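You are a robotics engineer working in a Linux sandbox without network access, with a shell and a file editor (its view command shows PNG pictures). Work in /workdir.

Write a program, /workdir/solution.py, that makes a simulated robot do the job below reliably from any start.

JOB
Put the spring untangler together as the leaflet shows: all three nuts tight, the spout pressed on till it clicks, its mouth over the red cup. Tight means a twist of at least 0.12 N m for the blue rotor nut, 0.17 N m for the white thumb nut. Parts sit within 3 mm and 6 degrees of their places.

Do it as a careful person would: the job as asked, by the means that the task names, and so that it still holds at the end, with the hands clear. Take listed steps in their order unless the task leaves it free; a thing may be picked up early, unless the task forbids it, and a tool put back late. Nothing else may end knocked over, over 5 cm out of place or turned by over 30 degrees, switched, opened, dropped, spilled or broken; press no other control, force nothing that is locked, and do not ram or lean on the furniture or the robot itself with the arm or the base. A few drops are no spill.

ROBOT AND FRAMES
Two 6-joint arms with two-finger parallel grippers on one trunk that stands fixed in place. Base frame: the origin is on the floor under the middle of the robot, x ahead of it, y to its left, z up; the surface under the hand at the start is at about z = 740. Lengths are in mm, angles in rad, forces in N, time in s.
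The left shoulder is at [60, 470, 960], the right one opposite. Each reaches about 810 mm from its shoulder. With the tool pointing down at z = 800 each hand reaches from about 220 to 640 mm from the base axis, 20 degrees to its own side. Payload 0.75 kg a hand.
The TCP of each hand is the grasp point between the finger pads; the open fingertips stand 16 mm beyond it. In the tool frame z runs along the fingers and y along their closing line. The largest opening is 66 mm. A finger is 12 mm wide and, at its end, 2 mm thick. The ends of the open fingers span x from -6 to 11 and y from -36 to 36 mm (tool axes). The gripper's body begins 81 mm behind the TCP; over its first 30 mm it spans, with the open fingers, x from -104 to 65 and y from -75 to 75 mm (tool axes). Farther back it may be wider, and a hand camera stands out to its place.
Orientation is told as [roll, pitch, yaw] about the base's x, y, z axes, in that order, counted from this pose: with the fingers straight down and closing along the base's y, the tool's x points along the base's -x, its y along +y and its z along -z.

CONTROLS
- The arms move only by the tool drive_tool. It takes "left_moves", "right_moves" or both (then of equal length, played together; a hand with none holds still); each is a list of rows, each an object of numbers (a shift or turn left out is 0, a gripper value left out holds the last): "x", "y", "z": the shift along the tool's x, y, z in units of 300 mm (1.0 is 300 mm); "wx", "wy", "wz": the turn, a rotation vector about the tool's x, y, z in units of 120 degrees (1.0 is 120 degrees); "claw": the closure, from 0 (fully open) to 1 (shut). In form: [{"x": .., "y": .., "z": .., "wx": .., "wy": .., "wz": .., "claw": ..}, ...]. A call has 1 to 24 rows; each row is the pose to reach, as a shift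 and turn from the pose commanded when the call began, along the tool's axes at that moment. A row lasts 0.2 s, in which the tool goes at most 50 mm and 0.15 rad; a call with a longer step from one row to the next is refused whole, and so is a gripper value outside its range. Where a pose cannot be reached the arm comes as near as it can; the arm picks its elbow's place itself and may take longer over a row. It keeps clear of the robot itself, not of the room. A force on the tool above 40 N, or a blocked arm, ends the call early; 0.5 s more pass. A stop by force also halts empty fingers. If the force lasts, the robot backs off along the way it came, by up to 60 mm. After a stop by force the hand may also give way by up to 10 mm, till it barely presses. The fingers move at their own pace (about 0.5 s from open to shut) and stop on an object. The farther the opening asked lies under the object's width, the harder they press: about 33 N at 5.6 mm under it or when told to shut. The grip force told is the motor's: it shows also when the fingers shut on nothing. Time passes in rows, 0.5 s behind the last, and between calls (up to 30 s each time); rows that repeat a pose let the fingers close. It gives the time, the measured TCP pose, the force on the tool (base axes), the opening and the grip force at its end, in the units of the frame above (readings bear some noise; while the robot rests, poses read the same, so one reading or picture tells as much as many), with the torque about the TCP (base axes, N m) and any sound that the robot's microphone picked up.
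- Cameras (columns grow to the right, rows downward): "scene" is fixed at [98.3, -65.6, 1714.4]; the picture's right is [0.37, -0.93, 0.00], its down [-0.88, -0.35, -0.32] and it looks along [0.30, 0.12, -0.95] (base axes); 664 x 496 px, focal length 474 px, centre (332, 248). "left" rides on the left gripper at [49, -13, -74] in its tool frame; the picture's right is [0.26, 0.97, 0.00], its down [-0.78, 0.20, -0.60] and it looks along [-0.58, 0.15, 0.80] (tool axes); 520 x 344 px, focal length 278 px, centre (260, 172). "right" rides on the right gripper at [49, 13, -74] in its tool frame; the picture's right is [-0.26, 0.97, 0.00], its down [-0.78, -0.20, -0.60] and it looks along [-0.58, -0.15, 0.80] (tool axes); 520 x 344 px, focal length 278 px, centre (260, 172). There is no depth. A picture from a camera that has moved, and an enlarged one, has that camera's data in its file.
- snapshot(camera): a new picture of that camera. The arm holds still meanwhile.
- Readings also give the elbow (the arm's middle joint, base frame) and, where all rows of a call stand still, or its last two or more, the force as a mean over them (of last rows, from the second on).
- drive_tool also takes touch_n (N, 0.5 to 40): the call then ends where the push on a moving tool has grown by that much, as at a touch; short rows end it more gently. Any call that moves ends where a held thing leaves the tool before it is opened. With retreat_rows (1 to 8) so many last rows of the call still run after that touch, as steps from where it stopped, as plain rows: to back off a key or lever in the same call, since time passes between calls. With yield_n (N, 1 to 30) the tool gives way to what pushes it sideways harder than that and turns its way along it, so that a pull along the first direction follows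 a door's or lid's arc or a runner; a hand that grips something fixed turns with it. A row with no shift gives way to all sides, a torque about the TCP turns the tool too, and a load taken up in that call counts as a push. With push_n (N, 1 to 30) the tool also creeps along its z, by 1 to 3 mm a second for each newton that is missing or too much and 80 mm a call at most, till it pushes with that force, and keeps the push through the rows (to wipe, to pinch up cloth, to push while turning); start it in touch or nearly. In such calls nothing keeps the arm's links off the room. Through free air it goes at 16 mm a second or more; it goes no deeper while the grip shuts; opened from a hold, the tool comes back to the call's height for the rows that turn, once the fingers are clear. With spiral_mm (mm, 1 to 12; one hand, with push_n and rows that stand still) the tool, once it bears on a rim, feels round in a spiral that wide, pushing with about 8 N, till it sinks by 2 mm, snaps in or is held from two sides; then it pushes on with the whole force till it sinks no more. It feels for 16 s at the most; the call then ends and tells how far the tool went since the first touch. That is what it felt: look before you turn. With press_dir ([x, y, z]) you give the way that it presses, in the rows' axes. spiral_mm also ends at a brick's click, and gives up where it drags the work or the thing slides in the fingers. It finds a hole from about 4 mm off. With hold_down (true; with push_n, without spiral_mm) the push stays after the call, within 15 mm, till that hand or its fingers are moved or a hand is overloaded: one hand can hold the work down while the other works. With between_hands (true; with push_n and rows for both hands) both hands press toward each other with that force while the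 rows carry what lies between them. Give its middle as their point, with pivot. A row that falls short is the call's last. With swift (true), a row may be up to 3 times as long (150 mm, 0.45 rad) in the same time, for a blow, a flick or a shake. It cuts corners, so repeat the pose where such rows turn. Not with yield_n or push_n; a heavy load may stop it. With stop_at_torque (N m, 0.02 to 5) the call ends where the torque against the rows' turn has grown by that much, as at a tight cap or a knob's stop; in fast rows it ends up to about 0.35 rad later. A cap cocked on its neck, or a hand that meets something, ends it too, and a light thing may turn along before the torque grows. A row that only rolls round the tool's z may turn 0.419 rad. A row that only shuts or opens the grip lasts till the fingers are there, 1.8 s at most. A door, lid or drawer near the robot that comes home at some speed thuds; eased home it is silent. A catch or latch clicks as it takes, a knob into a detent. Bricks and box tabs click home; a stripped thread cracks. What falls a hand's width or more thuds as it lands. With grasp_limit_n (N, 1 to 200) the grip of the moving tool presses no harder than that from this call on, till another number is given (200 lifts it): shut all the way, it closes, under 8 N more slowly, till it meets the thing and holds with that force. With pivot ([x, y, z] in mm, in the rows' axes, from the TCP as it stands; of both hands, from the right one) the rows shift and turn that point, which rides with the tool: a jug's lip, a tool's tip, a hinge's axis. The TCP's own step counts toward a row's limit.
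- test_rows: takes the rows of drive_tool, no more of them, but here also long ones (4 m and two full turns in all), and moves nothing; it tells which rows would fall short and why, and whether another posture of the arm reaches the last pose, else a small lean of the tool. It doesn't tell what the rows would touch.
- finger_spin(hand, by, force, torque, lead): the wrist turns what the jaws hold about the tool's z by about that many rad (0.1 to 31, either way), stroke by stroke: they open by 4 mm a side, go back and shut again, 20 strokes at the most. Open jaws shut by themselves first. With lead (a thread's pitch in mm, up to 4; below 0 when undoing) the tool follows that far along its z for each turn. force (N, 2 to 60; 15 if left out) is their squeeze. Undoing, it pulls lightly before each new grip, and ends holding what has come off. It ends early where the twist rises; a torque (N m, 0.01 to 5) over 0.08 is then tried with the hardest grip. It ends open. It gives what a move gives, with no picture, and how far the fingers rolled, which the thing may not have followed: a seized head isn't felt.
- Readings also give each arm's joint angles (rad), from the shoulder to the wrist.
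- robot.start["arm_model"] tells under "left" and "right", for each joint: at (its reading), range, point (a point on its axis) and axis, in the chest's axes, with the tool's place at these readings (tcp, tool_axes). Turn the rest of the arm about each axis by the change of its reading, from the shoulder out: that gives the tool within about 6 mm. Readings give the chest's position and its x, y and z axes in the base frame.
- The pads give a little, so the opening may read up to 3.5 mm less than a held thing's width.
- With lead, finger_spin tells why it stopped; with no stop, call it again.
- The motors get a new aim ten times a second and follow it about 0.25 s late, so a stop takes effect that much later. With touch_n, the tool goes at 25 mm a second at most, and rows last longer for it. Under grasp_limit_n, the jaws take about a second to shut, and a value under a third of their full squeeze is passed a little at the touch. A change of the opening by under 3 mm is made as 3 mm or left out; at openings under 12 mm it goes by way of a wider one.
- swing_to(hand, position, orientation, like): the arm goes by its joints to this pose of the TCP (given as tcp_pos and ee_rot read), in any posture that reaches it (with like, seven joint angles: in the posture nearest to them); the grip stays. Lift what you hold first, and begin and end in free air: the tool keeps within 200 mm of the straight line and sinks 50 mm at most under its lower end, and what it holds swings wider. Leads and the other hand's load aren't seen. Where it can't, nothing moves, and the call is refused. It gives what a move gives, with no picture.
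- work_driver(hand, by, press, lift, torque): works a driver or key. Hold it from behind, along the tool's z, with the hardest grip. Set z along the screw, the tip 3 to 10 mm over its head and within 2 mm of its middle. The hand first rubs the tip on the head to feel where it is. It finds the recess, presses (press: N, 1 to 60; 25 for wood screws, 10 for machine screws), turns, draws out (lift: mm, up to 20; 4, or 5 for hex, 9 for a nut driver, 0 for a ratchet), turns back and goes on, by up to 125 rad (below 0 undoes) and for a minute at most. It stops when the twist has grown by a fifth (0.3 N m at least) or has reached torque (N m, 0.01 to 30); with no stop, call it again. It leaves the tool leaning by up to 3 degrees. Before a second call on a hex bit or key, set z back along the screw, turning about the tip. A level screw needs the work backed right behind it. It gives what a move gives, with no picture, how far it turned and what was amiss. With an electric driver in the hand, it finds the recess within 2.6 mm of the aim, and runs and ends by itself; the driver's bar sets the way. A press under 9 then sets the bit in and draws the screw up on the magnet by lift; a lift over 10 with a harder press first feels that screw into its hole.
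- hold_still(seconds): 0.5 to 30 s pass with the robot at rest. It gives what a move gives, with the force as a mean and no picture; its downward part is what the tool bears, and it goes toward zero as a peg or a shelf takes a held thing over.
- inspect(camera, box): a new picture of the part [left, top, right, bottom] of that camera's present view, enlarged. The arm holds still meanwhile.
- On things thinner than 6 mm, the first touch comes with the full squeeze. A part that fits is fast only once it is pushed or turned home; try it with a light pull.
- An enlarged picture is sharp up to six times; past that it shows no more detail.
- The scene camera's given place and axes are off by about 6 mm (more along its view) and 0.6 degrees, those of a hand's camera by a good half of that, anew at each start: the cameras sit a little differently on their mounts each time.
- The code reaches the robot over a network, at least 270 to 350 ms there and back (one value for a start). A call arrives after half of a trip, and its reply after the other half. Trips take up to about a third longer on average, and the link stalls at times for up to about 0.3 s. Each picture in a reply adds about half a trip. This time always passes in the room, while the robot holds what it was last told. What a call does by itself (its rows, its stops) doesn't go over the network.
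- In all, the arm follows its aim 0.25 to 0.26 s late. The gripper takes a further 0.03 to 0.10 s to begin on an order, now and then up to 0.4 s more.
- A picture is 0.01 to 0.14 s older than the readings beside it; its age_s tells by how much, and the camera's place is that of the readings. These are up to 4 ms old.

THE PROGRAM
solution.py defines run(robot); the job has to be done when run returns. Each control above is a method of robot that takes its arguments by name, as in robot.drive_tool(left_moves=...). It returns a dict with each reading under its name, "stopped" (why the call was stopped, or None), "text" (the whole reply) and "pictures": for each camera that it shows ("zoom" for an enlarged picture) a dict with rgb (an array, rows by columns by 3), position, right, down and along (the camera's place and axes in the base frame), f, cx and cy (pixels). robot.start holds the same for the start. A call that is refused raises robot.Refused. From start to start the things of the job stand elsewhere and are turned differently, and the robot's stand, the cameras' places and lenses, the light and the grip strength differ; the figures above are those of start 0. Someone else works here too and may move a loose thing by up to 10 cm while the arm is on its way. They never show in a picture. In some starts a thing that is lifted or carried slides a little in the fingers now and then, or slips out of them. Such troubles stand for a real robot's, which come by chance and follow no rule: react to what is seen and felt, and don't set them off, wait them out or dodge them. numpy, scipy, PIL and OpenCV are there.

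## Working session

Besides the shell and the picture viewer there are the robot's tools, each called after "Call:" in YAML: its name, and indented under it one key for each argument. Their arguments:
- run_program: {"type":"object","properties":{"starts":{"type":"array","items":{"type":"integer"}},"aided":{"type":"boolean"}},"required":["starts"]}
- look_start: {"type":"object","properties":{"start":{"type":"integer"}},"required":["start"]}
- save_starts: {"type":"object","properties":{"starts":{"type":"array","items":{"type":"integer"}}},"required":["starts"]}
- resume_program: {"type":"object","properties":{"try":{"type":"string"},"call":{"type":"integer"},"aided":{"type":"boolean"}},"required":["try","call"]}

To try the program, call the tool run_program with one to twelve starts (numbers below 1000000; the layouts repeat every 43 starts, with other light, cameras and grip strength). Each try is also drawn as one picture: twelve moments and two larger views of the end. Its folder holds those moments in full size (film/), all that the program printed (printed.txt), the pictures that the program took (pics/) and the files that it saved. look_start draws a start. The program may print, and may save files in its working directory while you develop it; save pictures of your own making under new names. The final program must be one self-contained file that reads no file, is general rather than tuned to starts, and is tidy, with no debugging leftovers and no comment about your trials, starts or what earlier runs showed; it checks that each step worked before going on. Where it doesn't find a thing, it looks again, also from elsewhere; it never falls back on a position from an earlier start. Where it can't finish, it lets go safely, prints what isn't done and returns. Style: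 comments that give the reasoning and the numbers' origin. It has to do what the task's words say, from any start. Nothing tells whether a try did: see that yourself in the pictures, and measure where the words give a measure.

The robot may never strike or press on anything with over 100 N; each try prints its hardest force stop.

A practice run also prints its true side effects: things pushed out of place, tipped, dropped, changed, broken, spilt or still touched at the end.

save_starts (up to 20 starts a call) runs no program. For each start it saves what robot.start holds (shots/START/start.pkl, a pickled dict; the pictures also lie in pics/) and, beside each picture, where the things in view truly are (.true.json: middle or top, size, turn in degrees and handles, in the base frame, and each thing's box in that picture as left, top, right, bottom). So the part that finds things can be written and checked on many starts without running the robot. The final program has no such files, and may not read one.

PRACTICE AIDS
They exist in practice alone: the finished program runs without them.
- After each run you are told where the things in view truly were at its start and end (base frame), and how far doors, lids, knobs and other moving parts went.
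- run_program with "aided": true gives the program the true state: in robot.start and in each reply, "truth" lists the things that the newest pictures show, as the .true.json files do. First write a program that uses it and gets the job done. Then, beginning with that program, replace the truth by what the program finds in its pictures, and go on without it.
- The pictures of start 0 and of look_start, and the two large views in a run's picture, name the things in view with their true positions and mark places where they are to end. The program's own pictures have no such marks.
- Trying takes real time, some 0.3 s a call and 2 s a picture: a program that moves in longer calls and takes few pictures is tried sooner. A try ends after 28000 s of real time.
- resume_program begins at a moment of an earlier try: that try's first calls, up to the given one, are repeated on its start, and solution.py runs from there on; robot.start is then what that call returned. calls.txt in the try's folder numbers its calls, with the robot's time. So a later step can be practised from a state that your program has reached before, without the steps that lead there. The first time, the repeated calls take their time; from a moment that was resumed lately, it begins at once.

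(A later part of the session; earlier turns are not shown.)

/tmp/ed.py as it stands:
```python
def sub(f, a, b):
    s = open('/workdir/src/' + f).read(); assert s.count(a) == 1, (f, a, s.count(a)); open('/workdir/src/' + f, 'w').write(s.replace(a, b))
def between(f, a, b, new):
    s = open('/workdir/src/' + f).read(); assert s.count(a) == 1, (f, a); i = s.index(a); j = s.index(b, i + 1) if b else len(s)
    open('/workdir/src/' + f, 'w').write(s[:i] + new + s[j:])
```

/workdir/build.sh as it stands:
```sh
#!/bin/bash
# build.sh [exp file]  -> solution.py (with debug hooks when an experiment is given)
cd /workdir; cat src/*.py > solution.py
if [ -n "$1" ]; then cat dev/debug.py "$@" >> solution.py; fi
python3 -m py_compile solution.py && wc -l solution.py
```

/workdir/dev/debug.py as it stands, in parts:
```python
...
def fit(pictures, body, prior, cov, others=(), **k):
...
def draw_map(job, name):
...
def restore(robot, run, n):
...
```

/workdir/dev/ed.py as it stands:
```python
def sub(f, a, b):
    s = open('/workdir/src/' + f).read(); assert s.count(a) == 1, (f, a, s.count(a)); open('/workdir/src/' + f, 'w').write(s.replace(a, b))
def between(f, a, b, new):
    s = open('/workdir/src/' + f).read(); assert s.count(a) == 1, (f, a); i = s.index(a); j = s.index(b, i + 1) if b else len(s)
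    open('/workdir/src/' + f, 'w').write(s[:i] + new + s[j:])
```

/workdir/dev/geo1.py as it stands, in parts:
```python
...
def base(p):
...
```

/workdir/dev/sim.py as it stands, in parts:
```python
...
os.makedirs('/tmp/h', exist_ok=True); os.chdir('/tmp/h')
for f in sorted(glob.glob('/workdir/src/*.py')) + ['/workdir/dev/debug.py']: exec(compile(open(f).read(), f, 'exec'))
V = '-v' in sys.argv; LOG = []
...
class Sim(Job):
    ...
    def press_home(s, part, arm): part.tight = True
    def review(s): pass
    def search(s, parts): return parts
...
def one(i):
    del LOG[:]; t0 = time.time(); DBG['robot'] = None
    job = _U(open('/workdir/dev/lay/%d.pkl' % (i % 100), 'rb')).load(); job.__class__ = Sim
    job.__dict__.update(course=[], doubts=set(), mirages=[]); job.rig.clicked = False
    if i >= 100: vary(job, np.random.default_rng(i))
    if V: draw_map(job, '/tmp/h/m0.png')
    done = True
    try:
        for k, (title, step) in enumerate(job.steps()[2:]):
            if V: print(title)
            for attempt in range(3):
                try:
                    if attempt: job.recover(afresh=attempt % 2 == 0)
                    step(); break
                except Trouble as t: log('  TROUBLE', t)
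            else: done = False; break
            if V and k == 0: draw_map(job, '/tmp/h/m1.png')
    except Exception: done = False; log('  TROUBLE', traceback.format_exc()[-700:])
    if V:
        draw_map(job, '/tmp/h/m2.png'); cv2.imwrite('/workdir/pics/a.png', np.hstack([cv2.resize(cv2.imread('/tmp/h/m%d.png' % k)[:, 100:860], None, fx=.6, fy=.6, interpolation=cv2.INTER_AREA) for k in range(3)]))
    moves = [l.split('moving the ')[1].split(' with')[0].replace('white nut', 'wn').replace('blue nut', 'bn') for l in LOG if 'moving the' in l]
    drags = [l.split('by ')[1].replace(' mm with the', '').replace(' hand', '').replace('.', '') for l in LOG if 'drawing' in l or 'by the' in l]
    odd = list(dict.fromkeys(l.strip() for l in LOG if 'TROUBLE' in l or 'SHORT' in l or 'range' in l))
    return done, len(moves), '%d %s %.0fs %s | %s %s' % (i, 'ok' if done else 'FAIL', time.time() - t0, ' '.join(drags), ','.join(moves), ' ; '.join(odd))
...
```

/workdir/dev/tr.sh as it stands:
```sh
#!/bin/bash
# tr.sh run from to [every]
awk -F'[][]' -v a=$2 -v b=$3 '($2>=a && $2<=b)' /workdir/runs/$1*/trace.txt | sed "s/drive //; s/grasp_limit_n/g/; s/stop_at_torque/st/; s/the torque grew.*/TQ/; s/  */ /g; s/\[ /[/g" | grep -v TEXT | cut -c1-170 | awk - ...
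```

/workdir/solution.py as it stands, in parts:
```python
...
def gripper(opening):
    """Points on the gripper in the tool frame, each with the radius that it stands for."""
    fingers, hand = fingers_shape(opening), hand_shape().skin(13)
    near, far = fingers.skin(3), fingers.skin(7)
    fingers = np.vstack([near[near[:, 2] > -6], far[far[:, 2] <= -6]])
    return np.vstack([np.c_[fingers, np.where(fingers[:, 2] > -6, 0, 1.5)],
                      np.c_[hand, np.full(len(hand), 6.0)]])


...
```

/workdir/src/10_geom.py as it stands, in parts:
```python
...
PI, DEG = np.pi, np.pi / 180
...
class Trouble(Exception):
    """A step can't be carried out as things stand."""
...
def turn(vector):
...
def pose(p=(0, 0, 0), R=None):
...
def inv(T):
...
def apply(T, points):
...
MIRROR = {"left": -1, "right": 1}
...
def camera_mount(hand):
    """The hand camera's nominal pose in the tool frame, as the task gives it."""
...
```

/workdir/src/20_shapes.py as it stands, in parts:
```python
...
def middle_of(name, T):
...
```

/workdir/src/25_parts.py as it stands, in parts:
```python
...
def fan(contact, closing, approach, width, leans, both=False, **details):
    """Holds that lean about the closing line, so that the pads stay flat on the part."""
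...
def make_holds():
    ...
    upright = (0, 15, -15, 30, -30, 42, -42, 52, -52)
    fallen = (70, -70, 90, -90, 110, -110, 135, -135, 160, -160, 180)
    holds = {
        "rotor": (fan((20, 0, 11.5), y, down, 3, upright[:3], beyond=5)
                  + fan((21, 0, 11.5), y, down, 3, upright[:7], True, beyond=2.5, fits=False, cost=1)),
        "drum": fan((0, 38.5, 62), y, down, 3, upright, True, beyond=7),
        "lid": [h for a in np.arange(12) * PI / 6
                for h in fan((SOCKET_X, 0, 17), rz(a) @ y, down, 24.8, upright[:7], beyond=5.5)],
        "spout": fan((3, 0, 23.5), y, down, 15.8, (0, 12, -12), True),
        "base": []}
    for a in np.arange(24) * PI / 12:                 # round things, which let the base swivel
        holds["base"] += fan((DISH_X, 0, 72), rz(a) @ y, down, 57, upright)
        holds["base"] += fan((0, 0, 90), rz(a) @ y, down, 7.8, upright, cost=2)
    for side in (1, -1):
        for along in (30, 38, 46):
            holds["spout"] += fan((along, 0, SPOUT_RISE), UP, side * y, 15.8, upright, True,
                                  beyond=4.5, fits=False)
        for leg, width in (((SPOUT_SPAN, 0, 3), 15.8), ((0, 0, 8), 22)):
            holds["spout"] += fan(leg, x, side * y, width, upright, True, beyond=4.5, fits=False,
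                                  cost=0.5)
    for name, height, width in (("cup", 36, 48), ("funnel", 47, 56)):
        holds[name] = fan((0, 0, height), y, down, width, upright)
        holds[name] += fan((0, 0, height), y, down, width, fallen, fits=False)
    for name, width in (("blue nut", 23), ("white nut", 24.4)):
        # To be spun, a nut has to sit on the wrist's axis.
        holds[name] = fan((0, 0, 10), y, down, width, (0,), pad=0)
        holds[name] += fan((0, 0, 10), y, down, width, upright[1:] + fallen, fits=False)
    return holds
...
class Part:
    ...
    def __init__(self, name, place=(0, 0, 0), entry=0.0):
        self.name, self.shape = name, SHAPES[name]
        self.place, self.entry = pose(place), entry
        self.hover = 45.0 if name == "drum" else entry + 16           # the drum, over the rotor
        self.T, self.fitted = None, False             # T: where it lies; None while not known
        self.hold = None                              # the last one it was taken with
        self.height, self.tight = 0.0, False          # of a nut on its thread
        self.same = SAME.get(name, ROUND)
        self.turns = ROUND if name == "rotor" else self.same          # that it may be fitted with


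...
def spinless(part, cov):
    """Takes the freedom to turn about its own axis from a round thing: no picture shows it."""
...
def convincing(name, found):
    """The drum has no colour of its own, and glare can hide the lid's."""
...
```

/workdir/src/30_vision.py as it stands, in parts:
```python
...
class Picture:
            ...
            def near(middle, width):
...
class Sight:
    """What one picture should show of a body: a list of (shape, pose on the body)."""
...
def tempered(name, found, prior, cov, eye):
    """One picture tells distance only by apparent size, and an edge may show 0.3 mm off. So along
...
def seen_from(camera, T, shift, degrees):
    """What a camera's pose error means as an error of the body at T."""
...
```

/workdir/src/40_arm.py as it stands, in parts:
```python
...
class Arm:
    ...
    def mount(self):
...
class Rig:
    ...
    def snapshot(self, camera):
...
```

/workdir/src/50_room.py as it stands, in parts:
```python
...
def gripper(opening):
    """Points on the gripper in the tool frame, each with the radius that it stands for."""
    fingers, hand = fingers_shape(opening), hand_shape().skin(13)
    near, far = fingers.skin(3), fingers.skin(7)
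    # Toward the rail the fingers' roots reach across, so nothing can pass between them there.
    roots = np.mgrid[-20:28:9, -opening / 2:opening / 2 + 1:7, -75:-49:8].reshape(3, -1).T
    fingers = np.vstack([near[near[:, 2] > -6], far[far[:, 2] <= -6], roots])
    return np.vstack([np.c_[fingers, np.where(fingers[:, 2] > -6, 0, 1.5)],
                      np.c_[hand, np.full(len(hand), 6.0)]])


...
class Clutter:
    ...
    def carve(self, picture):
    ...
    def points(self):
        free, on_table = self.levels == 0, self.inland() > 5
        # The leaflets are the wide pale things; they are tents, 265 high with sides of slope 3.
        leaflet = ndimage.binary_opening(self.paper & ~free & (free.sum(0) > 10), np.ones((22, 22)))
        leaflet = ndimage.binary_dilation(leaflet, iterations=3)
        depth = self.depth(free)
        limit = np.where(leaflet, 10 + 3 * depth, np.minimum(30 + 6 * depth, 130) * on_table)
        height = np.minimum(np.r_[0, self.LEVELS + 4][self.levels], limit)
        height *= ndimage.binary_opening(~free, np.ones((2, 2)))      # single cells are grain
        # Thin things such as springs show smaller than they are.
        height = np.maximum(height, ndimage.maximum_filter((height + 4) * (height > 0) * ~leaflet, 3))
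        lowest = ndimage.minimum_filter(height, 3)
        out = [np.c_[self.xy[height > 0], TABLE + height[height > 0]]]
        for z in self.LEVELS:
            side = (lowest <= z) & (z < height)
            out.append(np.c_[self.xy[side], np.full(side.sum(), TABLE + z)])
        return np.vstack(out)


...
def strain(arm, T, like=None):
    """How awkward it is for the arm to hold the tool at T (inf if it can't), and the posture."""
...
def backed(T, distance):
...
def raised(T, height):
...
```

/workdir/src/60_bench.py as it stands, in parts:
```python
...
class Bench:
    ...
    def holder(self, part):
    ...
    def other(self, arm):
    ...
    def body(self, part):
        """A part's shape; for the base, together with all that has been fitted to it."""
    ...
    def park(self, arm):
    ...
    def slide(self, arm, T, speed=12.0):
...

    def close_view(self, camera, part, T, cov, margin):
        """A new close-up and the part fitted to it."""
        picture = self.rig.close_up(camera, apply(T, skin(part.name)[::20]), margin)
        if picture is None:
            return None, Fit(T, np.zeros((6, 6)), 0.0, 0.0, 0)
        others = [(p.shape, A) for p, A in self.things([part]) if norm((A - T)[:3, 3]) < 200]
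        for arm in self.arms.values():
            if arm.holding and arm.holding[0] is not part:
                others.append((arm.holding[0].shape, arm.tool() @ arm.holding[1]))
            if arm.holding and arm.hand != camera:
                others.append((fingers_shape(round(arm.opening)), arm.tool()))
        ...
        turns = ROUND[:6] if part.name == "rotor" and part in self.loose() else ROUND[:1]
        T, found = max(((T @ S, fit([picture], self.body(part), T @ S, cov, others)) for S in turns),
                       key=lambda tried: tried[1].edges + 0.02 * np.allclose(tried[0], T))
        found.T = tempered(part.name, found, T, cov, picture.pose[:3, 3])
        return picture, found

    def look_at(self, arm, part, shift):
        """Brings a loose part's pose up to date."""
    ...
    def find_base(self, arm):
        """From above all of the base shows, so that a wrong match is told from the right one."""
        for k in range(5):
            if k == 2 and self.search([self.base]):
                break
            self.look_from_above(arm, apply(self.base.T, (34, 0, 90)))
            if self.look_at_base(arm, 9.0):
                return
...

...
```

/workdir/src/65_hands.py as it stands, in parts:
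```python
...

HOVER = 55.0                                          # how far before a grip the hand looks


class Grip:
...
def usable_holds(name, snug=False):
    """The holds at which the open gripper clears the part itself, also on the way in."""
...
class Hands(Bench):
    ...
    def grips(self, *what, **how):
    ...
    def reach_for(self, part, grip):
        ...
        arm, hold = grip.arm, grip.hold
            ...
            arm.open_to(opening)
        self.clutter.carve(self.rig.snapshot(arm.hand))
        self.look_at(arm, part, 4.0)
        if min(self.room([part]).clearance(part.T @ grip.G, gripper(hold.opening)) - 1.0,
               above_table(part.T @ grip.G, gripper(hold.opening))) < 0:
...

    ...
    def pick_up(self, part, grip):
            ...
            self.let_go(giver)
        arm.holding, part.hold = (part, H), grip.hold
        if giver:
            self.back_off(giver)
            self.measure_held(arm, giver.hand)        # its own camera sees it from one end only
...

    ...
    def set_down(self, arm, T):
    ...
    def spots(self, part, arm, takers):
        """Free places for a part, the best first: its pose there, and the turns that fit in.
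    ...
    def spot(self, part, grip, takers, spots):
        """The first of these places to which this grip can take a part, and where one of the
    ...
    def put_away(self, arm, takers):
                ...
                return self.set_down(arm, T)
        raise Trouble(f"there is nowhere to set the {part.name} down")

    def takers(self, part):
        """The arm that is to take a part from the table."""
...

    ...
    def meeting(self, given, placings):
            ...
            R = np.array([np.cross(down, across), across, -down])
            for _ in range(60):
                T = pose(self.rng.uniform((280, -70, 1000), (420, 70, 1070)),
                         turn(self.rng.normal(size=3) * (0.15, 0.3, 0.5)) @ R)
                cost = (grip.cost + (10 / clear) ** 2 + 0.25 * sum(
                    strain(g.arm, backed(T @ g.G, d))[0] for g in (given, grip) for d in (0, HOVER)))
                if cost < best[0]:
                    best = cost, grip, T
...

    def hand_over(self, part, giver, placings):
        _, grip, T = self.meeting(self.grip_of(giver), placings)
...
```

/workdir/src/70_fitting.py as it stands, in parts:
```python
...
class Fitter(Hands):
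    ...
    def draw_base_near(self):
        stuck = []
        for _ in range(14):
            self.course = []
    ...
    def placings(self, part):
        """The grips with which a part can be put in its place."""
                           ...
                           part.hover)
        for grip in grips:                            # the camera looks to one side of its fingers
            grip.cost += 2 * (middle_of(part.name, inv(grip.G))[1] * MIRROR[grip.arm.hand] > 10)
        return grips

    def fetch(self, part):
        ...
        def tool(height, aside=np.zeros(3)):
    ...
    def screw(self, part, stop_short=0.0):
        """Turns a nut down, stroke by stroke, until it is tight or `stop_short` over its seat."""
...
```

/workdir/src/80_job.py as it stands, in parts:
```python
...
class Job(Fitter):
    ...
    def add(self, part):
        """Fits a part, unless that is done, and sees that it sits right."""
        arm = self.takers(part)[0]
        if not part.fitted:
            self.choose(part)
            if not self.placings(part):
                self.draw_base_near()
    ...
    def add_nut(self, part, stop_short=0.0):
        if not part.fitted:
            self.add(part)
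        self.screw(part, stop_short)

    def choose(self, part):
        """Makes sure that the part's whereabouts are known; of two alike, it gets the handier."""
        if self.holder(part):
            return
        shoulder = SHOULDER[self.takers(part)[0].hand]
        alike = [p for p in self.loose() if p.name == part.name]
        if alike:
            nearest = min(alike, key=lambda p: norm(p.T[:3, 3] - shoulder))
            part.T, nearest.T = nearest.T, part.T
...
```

```bash
cd /workdir && dev/tr.sh 029_start10 795 850 | grep -v "^\[[0-9]*\] l [12] " | cut -c1-140
```

```text
[795] l 24 [404.4 57.2 1011.8] F [-5.2 8.8 -3.6] M [-0.24 -0.07 -0.02] o 23.4 32.7 
[796] l 24 [394.9 40.3 1013.7] F [-3.9 9.2 -3.6] M [-0.2 0.01 -0.13] o 23.4 33.1 
[797] l 8 [390.8 35. 1015.4] F [-3.5 11.2 -3.4] M [-0.2 -0.03 -0.11] o 23.4 32.8 
[798] fit base left f500 e0.98 p1.00 n21 [0.01 -0.04 -0.01] [0. -0. 0.03] [442.3 123.07 739.99] 0.1s
[799] l 24 [350.4 317.7 1104.6] F [4.9 -4.7 1.8] M [-0.07 -0.24 -0.05] o 23.4 33.1 
[800] l 13 [250.1 400.8 1103.5] F [4.6 -1.6 0.9] M [-0.03 -0.25 -0.01] o 23.4 32.5 
[813] fit base scene f2087 e0.68 p0.90 n1377 [1.48 2.29 -1.19] [0.26 -0.11 -9.8 ] [443.58 123.2 738.81] 0.2s
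[814] l 17 [368.9 68.9 1010.9] F [-4.6 6.4 -3.2] M [0.17 0.15 0.05] o 23.4 32.8 
[815] fit base left f461 e0.92 p0.00 n51 [0.55 -1.31 0.01] [-0. 0.01 -0.09] [442.13 122.13 740.01] 0.1s
[816] l 24 [439.3 118. 991.7] F [-6. 6.3 -3.2] M [-0.09 -0.19 -0.04] o 23.4 33.2 
[817] l 17 [483.8 158.4 985.3] F [-4.8 3. -2.4] M [0.02 -0.05 0.01] o 23.4 32.7 
[818] fit base left f402 e0.79 p0.00 n69 [0.69 0.24 0.01] [-0. 0.01 -0.86] [443.63 122.53 740.01] 0.1s
[819] fit base left f471 e0.79 p0.00 n48 [-0.02 0.04 -0. ] [-0. 0. 0.03] [443.73 122.61 740. ] 0.1s
[820] l 19 [486.2 191.8 981.3] F [-10.4 3.9 -3.4] M [-0.01 -0.2 0.07] o 23.4 33.3 
[821] fit base left f485 e0.00 p0.00 n0 [0. 0. 0.] [0. 0. 0.] [443.69 122.58 740. ] 0.0s
[821] # the base is nowhere to be seen
[822] l 24 [311.9 19.5 875.8] F [1. -1. 2.3] M [0.17 0.19 0. ] o 23.4 33.0 
[823] l 4 [312.8 18.2 800.9] F [0.5 -1.2 1.9] M [0.2 0.1 -0.05] o 23.4 33.0 
[824] fit lid left f328 e0.73 p0.77 n189 [0.08 1.57 -0.47] [0. 0.23 1.16] [331.56 28.12 773.41] 0.1s
[825] l 7 [311.1 20.9 772.6] F [0. -0.1 1.8] M [0.17 0.13 -0.01] o 23.4 33.2 
[825] home True 0
[826] l 5 [311.5 20.3 768.2] F [1.2 -2.2 2.9] M [0.2 0.08 -0.01] o 23.4 33.2 
[827] l 4 [311.2 21.1 766.3] F [-1.3 2.4 2.3] M [0.16 0.1 0.01] o 23.4 33.5 
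[829] l 7 [311.8 21.2 784.7] F [0.8 -1. -5.2] M [-0.21 -0.06 -0.03] o 37.2 0.0 
[830] l 5 [312.5 19.9 820.8] F [1. -3.3 -4.5] M [-0.19 -0.09 0.02] o 37.2 0.1 
[831] fit lid left f492 e0.74 p0.72 n196 [-0.05 0.53 -0.59] [0.13 -0.09 -0.18] [330.43 30.11 739.41] 0.1s
[832] l 24 [313.6 325.4 1079.5] F [4.9 -2.7 1. ] M [-0.16 -0.18 -0.04] o 37.2 0.1 
[833] l 8 [249.8 400.3 1103.9] F [4.7 -1.7 2.8] M [-0.03 -0.2 -0.01] o 37.2 0.1 
[834] fit base scene f2104 e0.69 p0.89 n1378 [-0.64 -0.45 -0.58] [0.07 -0.05 0.98] [443.05 123.03 739.42] 0.2s
[835] fit lid scene f3171 e0.77 p1.00 n341 [0.5 -0.43 -0.19] [0.09 0.27 0.33] [331.15 29.98 739.56] 0.1s
[836] fit white nut scene f3200 e0.82 p0.96 n134 [-0.02 0.01 -0.06] [0.2 0.23 -0. ] [573.7 -292.07 739.94] 0.1s
[837] fit white nut scene f3168 e0.85 p0.97 n134 [0.02 0.02 0. ] [0.14 0.1 0. ] [396.88 -181.06 740. ] 0.1s
[838] fit cup scene f3200 e0.98 p0.78 n268 [0.11 -0.26 -0.18] [-0.42 -0.18 0. ] [296.29 -232.83 739.82] 0.1s
[839] fit spout scene f3168 e0.69 p1.00 n220 [-0.18 0.47 0.12] [-0.35 -0.01 -0.05] [362.88 -118.41 770.36] 0.1s
[840] fit funnel scene f3168 e0.96 p0.95 n279 [0.01 0. -0.03] [0. -0.01 0. ] [475.51 -210.13 739.97] 0.1s
[842] l 17 [301.6 19.7 823. ] F [-2.8 6.7 1.7] M [0.17 0.12 0.09] o 37.2 0.1 
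[845] fit lid left f549 e0.68 p1.00 n341 [-0.09 -0.52 0.11] [0.11 0.3 0.25] [330.67 29.61 739.87] 0.1s
[847] l 5 [311.7 20.4 791.6] F [-1.4 3. 3.1] M [0.2 0.1 0.08] o 38.1 0.1 
[848] home True 1
[849] fit lid left f490 e0.71 p0.95 n265 [0.1 0.05 0.13] [0.14 0.43 0.06] [330.8 29.71 739.94] 0.1s
[850] l 7 [316.9 21. 771. ] F [-4. 6.5 2.3] M [0.24 0.11 0.13] o 38.1 0.0 
```

```bash
cd /workdir && grep "fit base" runs/029_start10/trace.txt | awk -F'[][]' '$2>=465 && $2<=815' | sed 's/  */ /g' | cut -c1-140 | awk 'NR%1==0' | tail -42
```

```text
[470] fit base left f443 e0.82 p1.00 n503 [19.44 7.4 -0.01] [-0.08 0. 3.32] [442.99 123.18 739.99] 0.1s
[471] fit base left f454 e0.82 p1.00 n502 [-0.04 -0.04 0. ] [-0.09 0. -0.02] [442.97 123.23 740. ] 0.2s
[472] fit base left f560 e0.82 p1.00 n501 [ 0.05 -0.16 -0.01] [-0.12 0.05 0.01] [442.9 123.14 739.99] 0.1s
[496] fit base left f278 e0.71 p0.00 n193 [ 0.29 -0.41 -0.08] [ 0.03 -0.04 -0.14] [442.71 122.72 739.92] 0.1s
[499] fit base left f278 e0.68 p0.00 n194 [ 0.01 0.03 -0.14] [0. 0.01 0.05] [442.78 122.77 739.86] 0.1s
[512] fit base left f278 e0.70 p1.00 n514 [-0.01 0.4 -0.14] [-0.02 0.05 0.05] [443.21 122.96 739.86] 0.1s
[529] fit base left f278 e0.78 p1.00 n381 [ 0. -0.2 -0.11] [ 0.01 0.14 -0.03] [443.03 122.9 739.89] 0.1s
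[532] fit base left f278 e0.78 p1.00 n331 [ 0.09 -0.19 -0.08] [0.02 0.14 0.02] [442.86 122.68 739.92] 0.1s
[553] fit base left f373 e0.67 p0.93 n591 [-0.11 -0.01 0.02] [-0.08 0.09 0.1 ] [442.8 122.69 740.02] 0.1s
[557] fit base left f398 e0.73 p0.95 n577 [-0.29 -0.11 0.08] [ 0.01 0.07 -0.09] [442.65 122.88 740.08] 0.1s
[558] fit base left f406 e0.73 p0.95 n578 [-0.06 0.03 0.08] [ 0.02 0.09 -0. ] [442.67 122.85 740.08] 0.1s
[657] fit base left f378 e0.72 p0.89 n594 [-0.5 0.1 -0.07] [0.07 0.07 0.07] [442.59 123.26 739.93] 0.1s
[666] fit base scene f2104 e0.77 p0.96 n940 [ 0.31 0.02 -0.04] [-0.16 -0. 0.02] [442.71 122.94 739.96] 0.1s
[712] fit base left f457 e0.72 p0.58 n615 [ 0.09 -0.27 0.03] [-0.04 0.14 0.02] [442.36 123.04 740.03] 0.1s
[715] fit base left f416 e0.67 p0.56 n576 [-0.15 0.07 0.12] [-0.02 0.18 -0.04] [442.45 123.1 740.12] 0.1s
[733] fit base left f511 e0.54 p0.70 n977 [-0.13 -0.12 -0.2 ] [ 0.01 -0. 0.11] [442.38 122.97 739.8 ] 0.1s
[738] fit base scene f2104 e0.69 p0.89 n1378 [ 0.3 0.66 -0.53] [ 0.09 -0.05 -0.08] [443.06 123.03 739.47] 0.1s
[792] fit base left f514 e0.00 p0.00 n0 [0. 0. 0.] [0. 0. 0.] [442.34 123.09 740. ] 0.0s
[794] fit base left f456 e0.97 p0.00 n52 [ 0.87 0.32 -0. ] [-0. 0. -0.92] [442.95 122.38 740. ] 0.1s
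[798] fit base left f500 e0.98 p1.00 n21 [ 0.01 -0.04 -0.01] [ 0. -0. 0.03] [442.3 123.07 739.99] 0.1s
[813] fit base scene f2087 e0.68 p0.90 n1377 [ 1.48 2.29 -1.19] [ 0.26 -0.11 -9.8 ] [443.58 123.2 738.81] 0.2s
[815] fit base left f461 e0.92 p0.00 n51 [ 0.55 -1.31 0.01] [-0. 0.01 -0.09] [442.13 122.13 740.01] 0.1s
```

```bash
cd /workdir && cat > /tmp/e2.py <<'EOF'
import sys; sys.path.insert(0,'/workdir/dev')
from ed import *
sub('50_room.py', '''    # Toward the rail the fingers' roots reach across, so nothing can pass between them there.
    roots = np.mgrid[-20:28:9, -opening / 2:opening / 2 + 1:7, -75:-49:8].reshape(3, -1).T
    fingers = np.vstack([near[near[:, 2] > -6], far[far[:, 2] <= -6], roots])
''', '''    fingers = np.vstack([near[near[:, 2] > -6], far[far[:, 2] <= -6]])
''')
# d: hand-over
sub('25_parts.py', 'fan((3, 0, 23.5), y, down, 15.8, (0, 12, -12), True)', 'fan((3, 0, 25.5), y, down, 15.8, (0, 12, -12), True)')
sub('25_parts.py', '''                                  cost=0.5)''', '''                                  cost=2)''')
sub('60_bench.py', '''    def close_view(self, camera, part, T, cov, margin):
        """A new close-up and the part fitted to it."""''', '''    def close_view(self, camera, part, T, cov, margin, earlier=()):
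        """A new close-up, and the part fitted to it and to any earlier ones."""''')
sub('60_bench.py', '''        T, found = max(((T @ S, fit([picture], self.body(part), T @ S, cov, others)) for S in turns),
                       key=lambda tried: tried[1].edges + 0.02 * np.allclose(tried[0], T))
        found.T = tempered(part.name, found, T, cov, picture.pose[:3, 3])
''', '''        fits = [(T @ S, fit([picture, *earlier], self.body(part), T @ S, cov, others)) for S in turns]
        T, found = max(fits, key=lambda tried: tried[1].edges + 0.02 * (tried is fits[0]))
        if not earlier:
            found.T = tempered(part.name, found, T, cov, picture.pose[:3, 3])
''')
sub('65_hands.py', '''        self.clutter.carve(self.rig.snapshot(arm.hand))
        self.look_at(arm, part, 4.0)
''', '''        if self.holder(part):
            self.size_up(arm, part)
        else:
            self.clutter.carve(self.rig.snapshot(arm.hand))
            self.look_at(arm, part, 4.0)
''')
sub('65_hands.py', '''    def hand_over(self, part, giver, placings):''', '''    def size_up(self, arm, part):
        """Finds a part that the other hand holds out. With both hands leaning, the arms disagree
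        by up to 15 mm, and one view tells little of distance; so a second is taken from aside."""
        cov = spinless(part, seen_from(pose(middle_of(part.name, part.T)), part.T, 7, 2.5))
        picture, found = self.close_view(arm.hand, part, part.T, cov, 25)
        if picture is not None:
            self.slide(arm, pose(ASIDE * self.other(arm).tool()[:3, 2]) @ arm.tool())
            found = self.close_view(arm.hand, part, found.T, cov, 25, [picture])[1]
        if not convincing(part.name, found):
            raise Trouble(f"the {part.name} doesn't show in the other hand")
        part.T = found.T

    def hand_over(self, part, giver, placings):''')
sub('65_hands.py', '''HOVER = 55.0                                          # how far before a grip the hand looks
''', '''HOVER = 55.0                                          # how far before a grip the hand looks
ASIDE = 45.0                                          # from there to a second viewpoint
''')
sub('65_hands.py', '''            for _ in range(60):
                T = pose(self.rng.uniform((280, -70, 1000), (420, 70, 1070)),
                         turn(self.rng.normal(size=3) * (0.15, 0.3, 0.5)) @ R)
                cost = (grip.cost + (10 / clear) ** 2 + 0.25 * sum(
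                    strain(g.arm, backed(T @ g.G, d))[0] for g in (given, grip) for d in (0, HOVER)))
''', '''            stations = [(g.arm, backed(g.G, d)) for g in (given, grip) for d in (0, HOVER)]
            stations.append((grip.arm, pose(ASIDE * given.G[:3, 2]) @ backed(grip.G, HOVER)))
            for _ in range(60):
                T = pose(self.rng.uniform((280, -70, 1000), (420, 70, 1070)),
                         turn(self.rng.normal(size=3) * (0.15, 0.3, 0.5)) @ R)
                cost = (grip.cost + (10 / clear) ** 2
                        + np.mean([strain(arm, T @ G)[0] for arm, G in stations]))
''')
# h: a free hand looks for the base
sub('60_bench.py', '''        """From above all of the base shows, so that a wrong match is told from the right one."""
''', '''        """From above all of the base shows, so that a wrong match is told from the right one."""
        if arm.holding:                               # that would block the view
            self.park(arm)
            arm = self.other(arm)
''')
sub('70_fitting.py', '''        for grip in grips:                            # the camera looks to one side of its fingers
            grip.cost += 2 * (middle_of(part.name, inv(grip.G))[1] * MIRROR[grip.arm.hand] > 10)
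        return grips
''', '''        # The camera looks to one side of its fingers. It should see the part, and the base past it.
        T = raised(self.base.T @ part.place, part.hover)
        for grip in grips:
            lens = copy(self.rig.lenses[grip.arm.hand])
            lens.pose = T @ grip.G @ grip.arm.mount()
            grip.cost += 2 * (middle_of(part.name, inv(grip.G))[1] * MIRROR[grip.arm.hand] > 10)
            grip.cost += 2 * (len(Sight(lens, self.body(self.base), self.base.T,
                                        [(part.shape, T)]).points) < 110)
        return grips
''')
# hands are freed of what the step doesn't need
sub('65_hands.py', '''    def takers(self, part):''', '''    def free_hands(self, but=None):
        for arm in self.arms.values():
            if arm.holding and arm.holding[0] is not but:
                self.put_away(arm, self.takers(arm.holding[0]))

    def takers(self, part):''')
sub('70_fitting.py', '''        stuck = []
        for _ in range(14):''', '''        self.free_hands()
        stuck = []
        for _ in range(14):''')
sub('80_job.py', '''        arm = self.takers(part)[0]
        if not part.fitted:
''', '''        arm = self.takers(part)[0]
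        self.free_hands(but=part)
        if not part.fitted:
''')
sub('80_job.py', '''            self.add(part)
        self.screw(part, stop_short)''', '''            self.add(part)
        self.free_hands()
        self.screw(part, stop_short)''')
# the place that a part came from is the last resort
sub('65_hands.py', '''        raise Trouble(f"there is nowhere to set the {part.name} down")
''', '''        if part.came_from is None:
            raise Trouble(f"there is nowhere to set the {part.name} down")
        self.set_down(arm, part.came_from)
''')
sub('65_hands.py', '''        arm.holding, part.hold = (part, H), grip.hold
''', '''        arm.holding, part.hold = (part, H), grip.hold
        part.came_from = None if giver else part.T
''')
sub('25_parts.py', '''        self.hold = None                              # the last one it was taken with
''', '''        self.hold = self.came_from = None             # how and where it was last picked up
''')
EOF
python3 /tmp/e2.py; cat > /tmp/n.py <<'EOF'
import sys; sys.argv=['x']
exec(open('/workdir/dev/sim.py').read().split("if __name__")[0])
job = restore(None, '029_start10', 734); job.__class__ = Sim
for part in job.parts:
    if part.name != 'lid': continue
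    t0=time.time(); gs = job.placings(part); print(time.time()-t0)
    T = raised(job.base.T @ part.place, part.hover)
    for grip in sorted(gs, key=lambda g: g.cost)[:30]:
        lens = copy(job.rig.lenses[grip.arm.hand]); lens.pose = T @ grip.G @ grip.arm.mount()
        print(grip.arm.hand, round(grip.cost,1), apply(grip.G, camera_mount(grip.arm.hand)[:3,3]).round(), len(Sight(lens, job.body(job.base), job.base.T, [(part.shape, T)]).points))
EOF
export OMP_NUM_THREADS=1 OPENBLAS_NUM_THREADS=1; python3 /tmp/n.py
```

```text
0.8040344715118408
left 0.6 [-84. -13.  87.] 339
left 0.7 [-69. -44.  87.] 121
left 0.9 [-81.  22.  87.] 309
left 1.2 [-64. -13. 102.] 270
left 1.3 [-51. -34. 102.] 185
left 1.3 [-64.  12. 102.] 271
left 1.4 [-52.  33. 102.] 196
left 1.4 [-82. -52.  68.] 147
left 1.5 [-100.  -13.   68.] 310
left 1.9 [-95.  30.  68.] 307
left 3.1 [-31.  22. 110.] 21
left 3.1 [  7.  -0. 110.] 0
left 3.1 [  4.  13. 110.] 0
left 3.2 [-108.  -13.   49.] 178
left 3.2 [-18.  25. 110.] 27
left 3.3 [-103.   34.   49.] 180
left 3.5 [-31.  46. 102.] 49
left 3.5 [ 28. -12. 102.] 0
left 3.6 [ 27.  13. 102.] 0
left 3.6 [ -6.  46. 102.] 7
left 3.8 [-62.  51.  87.] 101
left 3.8 [-40.  13. 110.] 41
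left 3.9 [-21.  13. 113.] 2
left 3.9 [-31.  -3. 113.] 7
left 4.0 [-14.  12. 113.] 2
left 4.0 [-30.   4. 113.] 6
left 4.7 [-40. -63.  87.] 64
left 4.8 [-70.  64.  68.] 108
left 4.9 [-27.  -9. 113.] 6
left 4.9 [ -5. -66.  87.] 0
```

```bash
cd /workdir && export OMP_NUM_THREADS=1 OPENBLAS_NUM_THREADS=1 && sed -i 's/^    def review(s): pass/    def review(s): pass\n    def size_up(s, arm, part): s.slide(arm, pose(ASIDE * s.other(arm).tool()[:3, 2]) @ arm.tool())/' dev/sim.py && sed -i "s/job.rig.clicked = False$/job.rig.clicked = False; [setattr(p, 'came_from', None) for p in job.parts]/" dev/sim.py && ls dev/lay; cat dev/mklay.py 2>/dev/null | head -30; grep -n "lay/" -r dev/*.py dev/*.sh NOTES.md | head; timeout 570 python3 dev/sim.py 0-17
```

```text
0.pkl
1.pkl
10.pkl
11.pkl
12.pkl
13.pkl
14.pkl
15.pkl
16.pkl
17.pkl
2.pkl
3.pkl
4.pkl
5.pkl
6.pkl
7.pkl
8.pkl
9.pkl
dev/replay.py:1:# replay.py run start... : rebuilds the state after the survey from a run's pictures -> dev/lay/K.pkl
dev/replay.py:21:    _P(open('/workdir/dev/lay/%d.pkl' % k, 'wb')).dump(job) if not [p.cache.clear() for p in job.rig.lenses.values()] is None else 0
dev/sim.py:84:    job = _U(open('/workdir/dev/lay/%d.pkl' % (i % 100), 'rb')).load(); job.__class__ = Sim
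0 ok 20s [-60  37] left the shaft | drum,bn,wn 
1 ok 29s [-87 110] left the shaft | bn,drum,lid,wn,wn,funnel 
2 ok 26s [-89  81] left the shaft | lid,wn,spout 
3 ok 33s [-78 162] left the shaft | drum,lid,spout,bn,lid,wn,wn 
4 ok 27s [-45  89] left the shaft | rotor,spout,bn,wn 
5 ok 25s [-87  49] left the shaft | funnel,wn,wn 
6 ok 26s [-79  92] left the dish | rotor,lid,wn,wn 
7 ok 24s [-99 137] left the dish | rotor,lid 
8 ok 28s [-53  70] left the dish | lid,wn,spout,wn 
9 ok 26s [-73  82] left the shaft | lid,bn,funnel 
10 ok 35s [-98 139] left the shaft | bn,drum,lid,lid,wn,wn 
11 FAIL 31s [-111  -67] right the shaft | spout,rotor,bn,wn,spout,wn TROUBLE no hand can get at the funnel ; TROUBLE the funnel is nowhere to be seen
12 ok 24s [-117   55] left the dish | rotor,lid,bn 
13 ok 36s [-177  131] left the shaft | rotor,bn,lid,wn,funnel,wn 
14 ok 30s [-76 141] left the shaft | drum,lid,wn,wn,cup,spout 
15 ok 35s [-68 156] left the shaft | lid,bn,wn,wn,spout 
16 ok 18s [-141 -111] right the dish | spout 
17 ok 22s [-62 126] left the dish | lid,bn 
ok 17 of 18 moves 4.1
```

```bash
cd /workdir && export OMP_NUM_THREADS=1 OPENBLAS_NUM_THREADS=1 && cat dev/why.py; cat > /tmp/n.py <<'EOF'
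import sys; sys.argv=['x']
exec(open('/workdir/dev/sim.py').read().split("if __name__")[0])
job = restore(None, '029_start11', 1027); job.__class__ = Sim
draw_map(job, '/tmp/h/m.png'); cv2.imwrite('/workdir/pics/a.png', cv2.imread('/tmp/h/m.png')[:, 200:])
part = job.parts[-1]; print(part.T.round(2))
room = job.room([part])
for snug in (False, True):
  gs = job.grips(part, part.T, room, usable_holds('funnel', snug))
  for g in gs: print(snug, g.arm.hand, round(g.cost,1), round(g.G[2,2],2), 'lean', round(np.arccos(-(part.T@g.G)[2,2])/DEG), (part.T@g.G)[:3,3].round())
for g in gs[:1]:
  for takers in (job.takers(part), []):
    sp = job.spots(part, g.arm, takers)
    print([ (tuple(T[:2,3].round()), round(T[2,2],1), len(t)) for T,t in sp])
    print(job.spot(part, g, takers, sp))
EOF
python3 /tmp/n.py
```

```text
# why.py id name : runs the harness, then lists the best grips on a part and what limits them
import sys; I, NAME = int(sys.argv[1]), sys.argv[2]; sys.argv=['x']
exec(open('/workdir/dev/sim.py').read().split("if __name__")[0].replace("    done = True\n", "    done = True; globals()['JOB'] = job\n"))
print(one(I)[2]); job = JOB
for p in job.loose():
    if p.name == NAME:
        print(p.name,p.T[:3,3],tilt_of(p.T)/DEG, 'grips', len(job.grips(p,p.T,job.room([p]))))
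        room=job.room([p]); res=[]
        rooms={'clutter':Room(job.clutter.points()), 'plat': Room(PLATFORM), **{q.name+str(i):Room(apply(T,skin(q.name))) for i,(q,T) in enumerate(job.things([p]))}}
        for arm,hold in product(job.arms.values(),usable_holds(p.name)+usable_holds(p.name,True)):
            for S in p.same:
                tool=p.T@S@hold.G
                if tool[2,2]<-0.5 and strain(arm,tool)[0]<np.inf:
                    cl=gripper(hold.opening)
                    ways=[tool,backed(tool,20),raised(tool,20),backed(tool,HOVER),raised(tool,45)]
                    cs=[room.clearance(w,cl) for w in ways]
                    res.append((min(cs),above_table(tool,cl),arm.hand,hold.contact,max(strain(arm,w)[0] for w in ways),ways[np.argmin(cs)],cl,hold.opening,np.argmin(cs)))
        res.sort(key=lambda r:-r[0]); print(len(res), 'reachable; holds', len(usable_holds(p.name)), 'of', len(HOLDS[p.name]))
        for r in res[:6]:
            print(round(r[0],1),round(r[1],1),r[2],r[3],round(r[4],1),'open',r[7],'way',r[8],{k:round(R.clearance(r[5],r[6]),1) for k,R in rooms.items() if R.clearance(r[5],r[6])<6})
[[   0.43   -0.      0.9   609.18]
 [   0.      1.      0.   -185.58]
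 [  -0.9    -0.      0.43  747.22]
 [   0.      0.      0.      1.  ]]
```

View /workdir/pics/a.png

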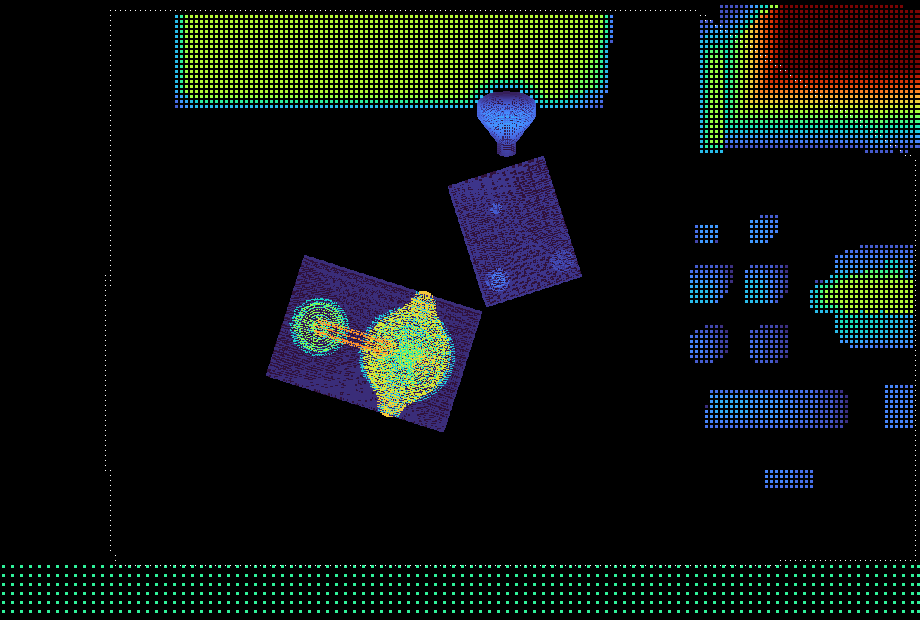

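```bash
cd /workdir && export OMP_NUM_THREADS=1 OPENBLAS_NUM_THREADS=1 && python3 - <<'EOF'
import sys; sys.path.insert(0,'/workdir/dev')
from ed import *
sub('50_room.py', '''        height = np.maximum(height, ndimage.maximum_filter((height + 4) * (height > 0) * ~leaflet, 3))
''', '''        wide = ndimage.binary_dilation(ndimage.binary_opening(~free, np.ones((12, 12))), iterations=3)
        height = np.maximum(height, ndimage.maximum_filter((height + 4) * (height > 0) * ~wide, 3))
''')
EOF
python3 /tmp/n.py; timeout 500 python3 dev/sim.py 0 11 110 711
```

```text
[[   0.43   -0.      0.9   609.18]
 [   0.      1.      0.   -185.58]
 [  -0.9    -0.      0.43  747.22]
 [   0.      0.      0.      1.  ]]
False right 6.2 0.34 lean 45 [ 647. -186.  777.]
False right 7.8 -0.0 lean 25 [ 650. -186.  778.]
False right 7.8 -0.0 lean 25 [ 644. -186.  775.]
True right 4.4 0.34 lean 45 [ 644. -186.  779.]
True right 5.6 -0.0 lean 25 [ 649. -186.  781.]
True right 5.6 -0.0 lean 25 [ 643. -186.  778.]
[((np.float64(370.0), np.float64(-260.0)), np.float64(1.0), 24), ((np.float64(390.0), np.float64(-280.0)), np.float64(1.0), 24), ((np.float64(340.0), np.float64(-260.0)), np.float64(1.0), 24), ((np.float64(380.0), np.float64(-230.0)), np.float64(1.0), 24), ((np.float64(560.0), np.float64(-310.0)), np.float64(1.0), 24), ((np.float64(350.0), np.float64(-230.0)), np.float64(1.0), 24), ((np.float64(320.0), np.float64(-240.0)), np.float64(1.0), 24), ((np.float64(360.0), np.float64(-290.0)), np.float64(1.0), 24), ((np.float64(400.0), np.float64(-250.0)), np.float64(1.0), 24), ((np.float64(320.0), np.float64(-280.0)), np.float64(1.0), 24), ((np.float64(300.0), np.float64(-220.0)), np.float64(1.0), 24), ((np.float64(420.0), np.float64(-290.0)), np.float64(1.0), 24), ((np.float64(330.0), np.float64(-210.0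)), np.float64(1.0), 24), ((np.float64(300.0), np.float64(-260.0)), np.float64(1.0), 24), ((np.float64(300.0), np.float64(-300.0)), np.float64(1.0), 24), ((np.float64(340.0), np.float64(-310.0)), np.float64(1.0), 24), ((np.float64(532.0), np.float64(-310.0)), np.float64(0.4), 288), ((np.float64(342.0), np.float64(-260.0)), np.float64(0.4), 288), ((np.float64(362.0), np.float64(-280.0)), np.float64(0.4), 288), ((np.float64(362.0), np.float64(-240.0)), np.float64(0.4), 288), ((np.float64(322.0), np.float64(-240.0)), np.float64(0.4), 288), ((np.float64(312.0), np.float64(-270.0)), np.float64(0.4), 288), ((np.float64(332.0), np.float64(-290.0)), np.float64(0.4), 288), ((np.float64(292.0), np.float64(-240.0)), np.float64(0.4), 288), ((np.float64(342.0), np.float64(-220.0)), np.float64(0.4), 288), ((np.float64(382.0), np.float64(-260.0)), np.float64(0.4), 288), ((np.float64(392.0), np.float64(-290.0)), np.float64(0.4), 288), ((np.float64(282.0), np.float64(-270.0)), np.float64(0.4), 288), ((np.float64(302.0), np.float64(-210.0)), np.float64(0.4), 288), ((np.float64(502.0), np.float64(-310.0)), np.float64(0.4), 288), ((np.float64(272.0), np.float64(-210.0)), np.float64(0.4), 288), ((np.float64(302.0), np.float64(-300.0)), np.float64(0.4), 288), ((np.float64(370.0), np.float64(-260.0)), np.float64(-1.0), 24), ((np.float64(390.0), np.float64(-280.0)), np.float64(-1.0), 24), ((np.float64(340.0), np.float64(-260.0)), np.float64(-1.0), 24), ((np.float64(380.0), np.float64(-230.0)), np.float64(-1.0), 24), ((np.float64(560.0), np.float64(-310.0)), np.float64(-1.0), 24), ((np.float64(350.0), np.float64(-230.0)), np.float64(-1.0), 24), ((np.float64(320.0), np.float64(-240.0)), np.float64(-1.0), 24), ((np.float64(360.0), np.float64(-290.0)), np.float64(-1.0), 24), ((np.float64(400.0), np.float64(-250.0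)), np.float64(-1.0), 24), ((np.float64(320.0), np.float64(-280.0)), np.float64(-1.0), 24), ((np.float64(300.0), np.float64(-220.0)), np.float64(-1.0), 24), ((np.float64(420.0), np.float64(-290.0)), np.float64(-1.0), 24), ((np.float64(330.0), np.float64(-210.0)), np.float64(-1.0), 24), ((np.float64(300.0), np.float64(-260.0)), np.float64(-1.0), 24), ((np.float64(300.0), np.float64(-300.0)), np.float64(-1.0), 24), ((np.float64(340.0), np.float64(-310.0)), np.float64(-1.0), 24)]
[[  -0.42   -0.26   -0.87  396.84]
 [   0.11   -0.97    0.23 -267.19]
 [  -0.9     0.      0.43  747.22]
 [   0.      0.      0.      1.  ]]
[((np.float64(370.0), np.float64(-260.0)), np.float64(1.0), 24), ((np.float64(390.0), np.float64(-280.0)), np.float64(1.0), 24), ((np.float64(340.0), np.float64(-260.0)), np.float64(1.0), 24), ((np.float64(380.0), np.float64(-230.0)), np.float64(1.0), 24), ((np.float64(560.0), np.float64(-310.0)), np.float64(1.0), 24), ((np.float64(350.0), np.float64(-230.0)), np.float64(1.0), 24), ((np.float64(320.0), np.float64(-240.0)), np.float64(1.0), 24), ((np.float64(360.0), np.float64(-290.0)), np.float64(1.0), 24), ((np.float64(400.0), np.float64(-250.0)), np.float64(1.0), 24), ((np.float64(320.0), np.float64(-280.0)), np.float64(1.0), 24), ((np.float64(300.0), np.float64(-220.0)), np.float64(1.0), 24), ((np.float64(420.0), np.float64(-290.0)), np.float64(1.0), 24), ((np.float64(330.0), np.float64(-210.0)), np.float64(1.0), 24), ((np.float64(300.0), np.float64(-260.0)), np.float64(1.0), 24), ((np.float64(300.0), np.float64(-300.0)), np.float64(1.0), 24), ((np.float64(340.0), np.float64(-310.0)), np.float64(1.0), 24), ((np.float64(532.0), np.float64(-310.0)), np.float64(0.4), 288), ((np.float64(342.0), np.float64(-260.0)), np.float64(0.4), 288), ((np.float64(362.0), np.float64(-280.0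)), np.float64(0.4), 288), ((np.float64(362.0), np.float64(-240.0)), np.float64(0.4), 288), ((np.float64(322.0), np.float64(-240.0)), np.float64(0.4), 288), ((np.float64(312.0), np.float64(-270.0)), np.float64(0.4), 288), ((np.float64(332.0), np.float64(-290.0)), np.float64(0.4), 288), ((np.float64(292.0), np.float64(-240.0)), np.float64(0.4), 288), ((np.float64(342.0), np.float64(-220.0)), np.float64(0.4), 288), ((np.float64(382.0), np.float64(-260.0)), np.float64(0.4), 288), ((np.float64(392.0), np.float64(-290.0)), np.float64(0.4), 288), ((np.float64(282.0), np.float64(-270.0)), np.float64(0.4), 288), ((np.float64(302.0), np.float64(-210.0)), np.float64(0.4), 288), ((np.float64(502.0), np.float64(-310.0)), np.float64(0.4), 288), ((np.float64(272.0), np.float64(-210.0)), np.float64(0.4), 288), ((np.float64(302.0), np.float64(-300.0)), np.float64(0.4), 288), ((np.float64(370.0), np.float64(-260.0)), np.float64(-1.0), 24), ((np.float64(390.0), np.float64(-280.0)), np.float64(-1.0), 24), ((np.float64(340.0), np.float64(-260.0)), np.float64(-1.0), 24), ((np.float64(380.0), np.float64(-230.0)), np.float64(-1.0), 24), ((np.float64(560.0), np.float64(-310.0)), np.float64(-1.0), 24), ((np.float64(350.0), np.float64(-230.0)), np.float64(-1.0), 24), ((np.float64(320.0), np.float64(-240.0)), np.float64(-1.0), 24), ((np.float64(360.0), np.float64(-290.0)), np.float64(-1.0), 24), ((np.float64(400.0), np.float64(-250.0)), np.float64(-1.0), 24), ((np.float64(320.0), np.float64(-280.0)), np.float64(-1.0), 24), ((np.float64(300.0), np.float64(-220.0)), np.float64(-1.0), 24), ((np.float64(420.0), np.float64(-290.0)), np.float64(-1.0), 24), ((np.float64(330.0), np.float64(-210.0)), np.float64(-1.0), 24), ((np.float64(300.0), np.float64(-260.0)), np.float64(-1.0), 24), ((np.float64(300.0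), np.float64(-300.0)), np.float64(-1.0), 24), ((np.float64(340.0), np.float64(-310.0)), np.float64(-1.0), 24), ((np.float64(532.0), np.float64(-310.0)), np.float64(0.4), 288), ((np.float64(342.0), np.float64(-260.0)), np.float64(0.4), 288), ((np.float64(362.0), np.float64(-280.0)), np.float64(0.4), 288), ((np.float64(362.0), np.float64(-240.0)), np.float64(0.4), 288), ((np.float64(322.0), np.float64(-240.0)), np.float64(0.4), 288), ((np.float64(312.0), np.float64(-270.0)), np.float64(0.4), 288), ((np.float64(332.0), np.float64(-290.0)), np.float64(0.4), 288), ((np.float64(292.0), np.float64(-240.0)), np.float64(0.4), 288), ((np.float64(342.0), np.float64(-220.0)), np.float64(0.4), 288), ((np.float64(382.0), np.float64(-260.0)), np.float64(0.4), 288), ((np.float64(392.0), np.float64(-290.0)), np.float64(0.4), 288), ((np.float64(282.0), np.float64(-270.0)), np.float64(0.4), 288), ((np.float64(302.0), np.float64(-210.0)), np.float64(0.4), 288), ((np.float64(502.0), np.float64(-310.0)), np.float64(0.4), 288), ((np.float64(272.0), np.float64(-210.0)), np.float64(0.4), 288), ((np.float64(302.0), np.float64(-300.0)), np.float64(0.4), 288)]
[[   0.21    0.87    0.45  546.11]
 [  -0.37    0.5    -0.78 -285.93]
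 [  -0.9    -0.      0.43  747.22]
 [   0.      0.      0.      1.  ]]
0 ok 22s [-60  37] left the shaft | drum,bn,wn 
11 ok 37s [-111  -67] right the shaft | spout,rotor,bn,wn,spout,wn,funnel 
110 ok 43s [-74  -5] left the dish [-76 151] left the dish | rotor,bn,spout,lid,spout,wn,wn,cup 
711 FAIL 29s [-120   98] left the dish | lid,spout,funnel,rotor TROUBLE the left arm has no clear way ; TROUBLE no hand can get at the white nut ; TROUBLE the white nut is nowhere to be seen
ok 3 of 4 moves 5.5
```

```bash
cd /workdir && ./build.sh dev/full.py && cat dev/cfg.py
```

```text
2855 solution.py
dict()
```

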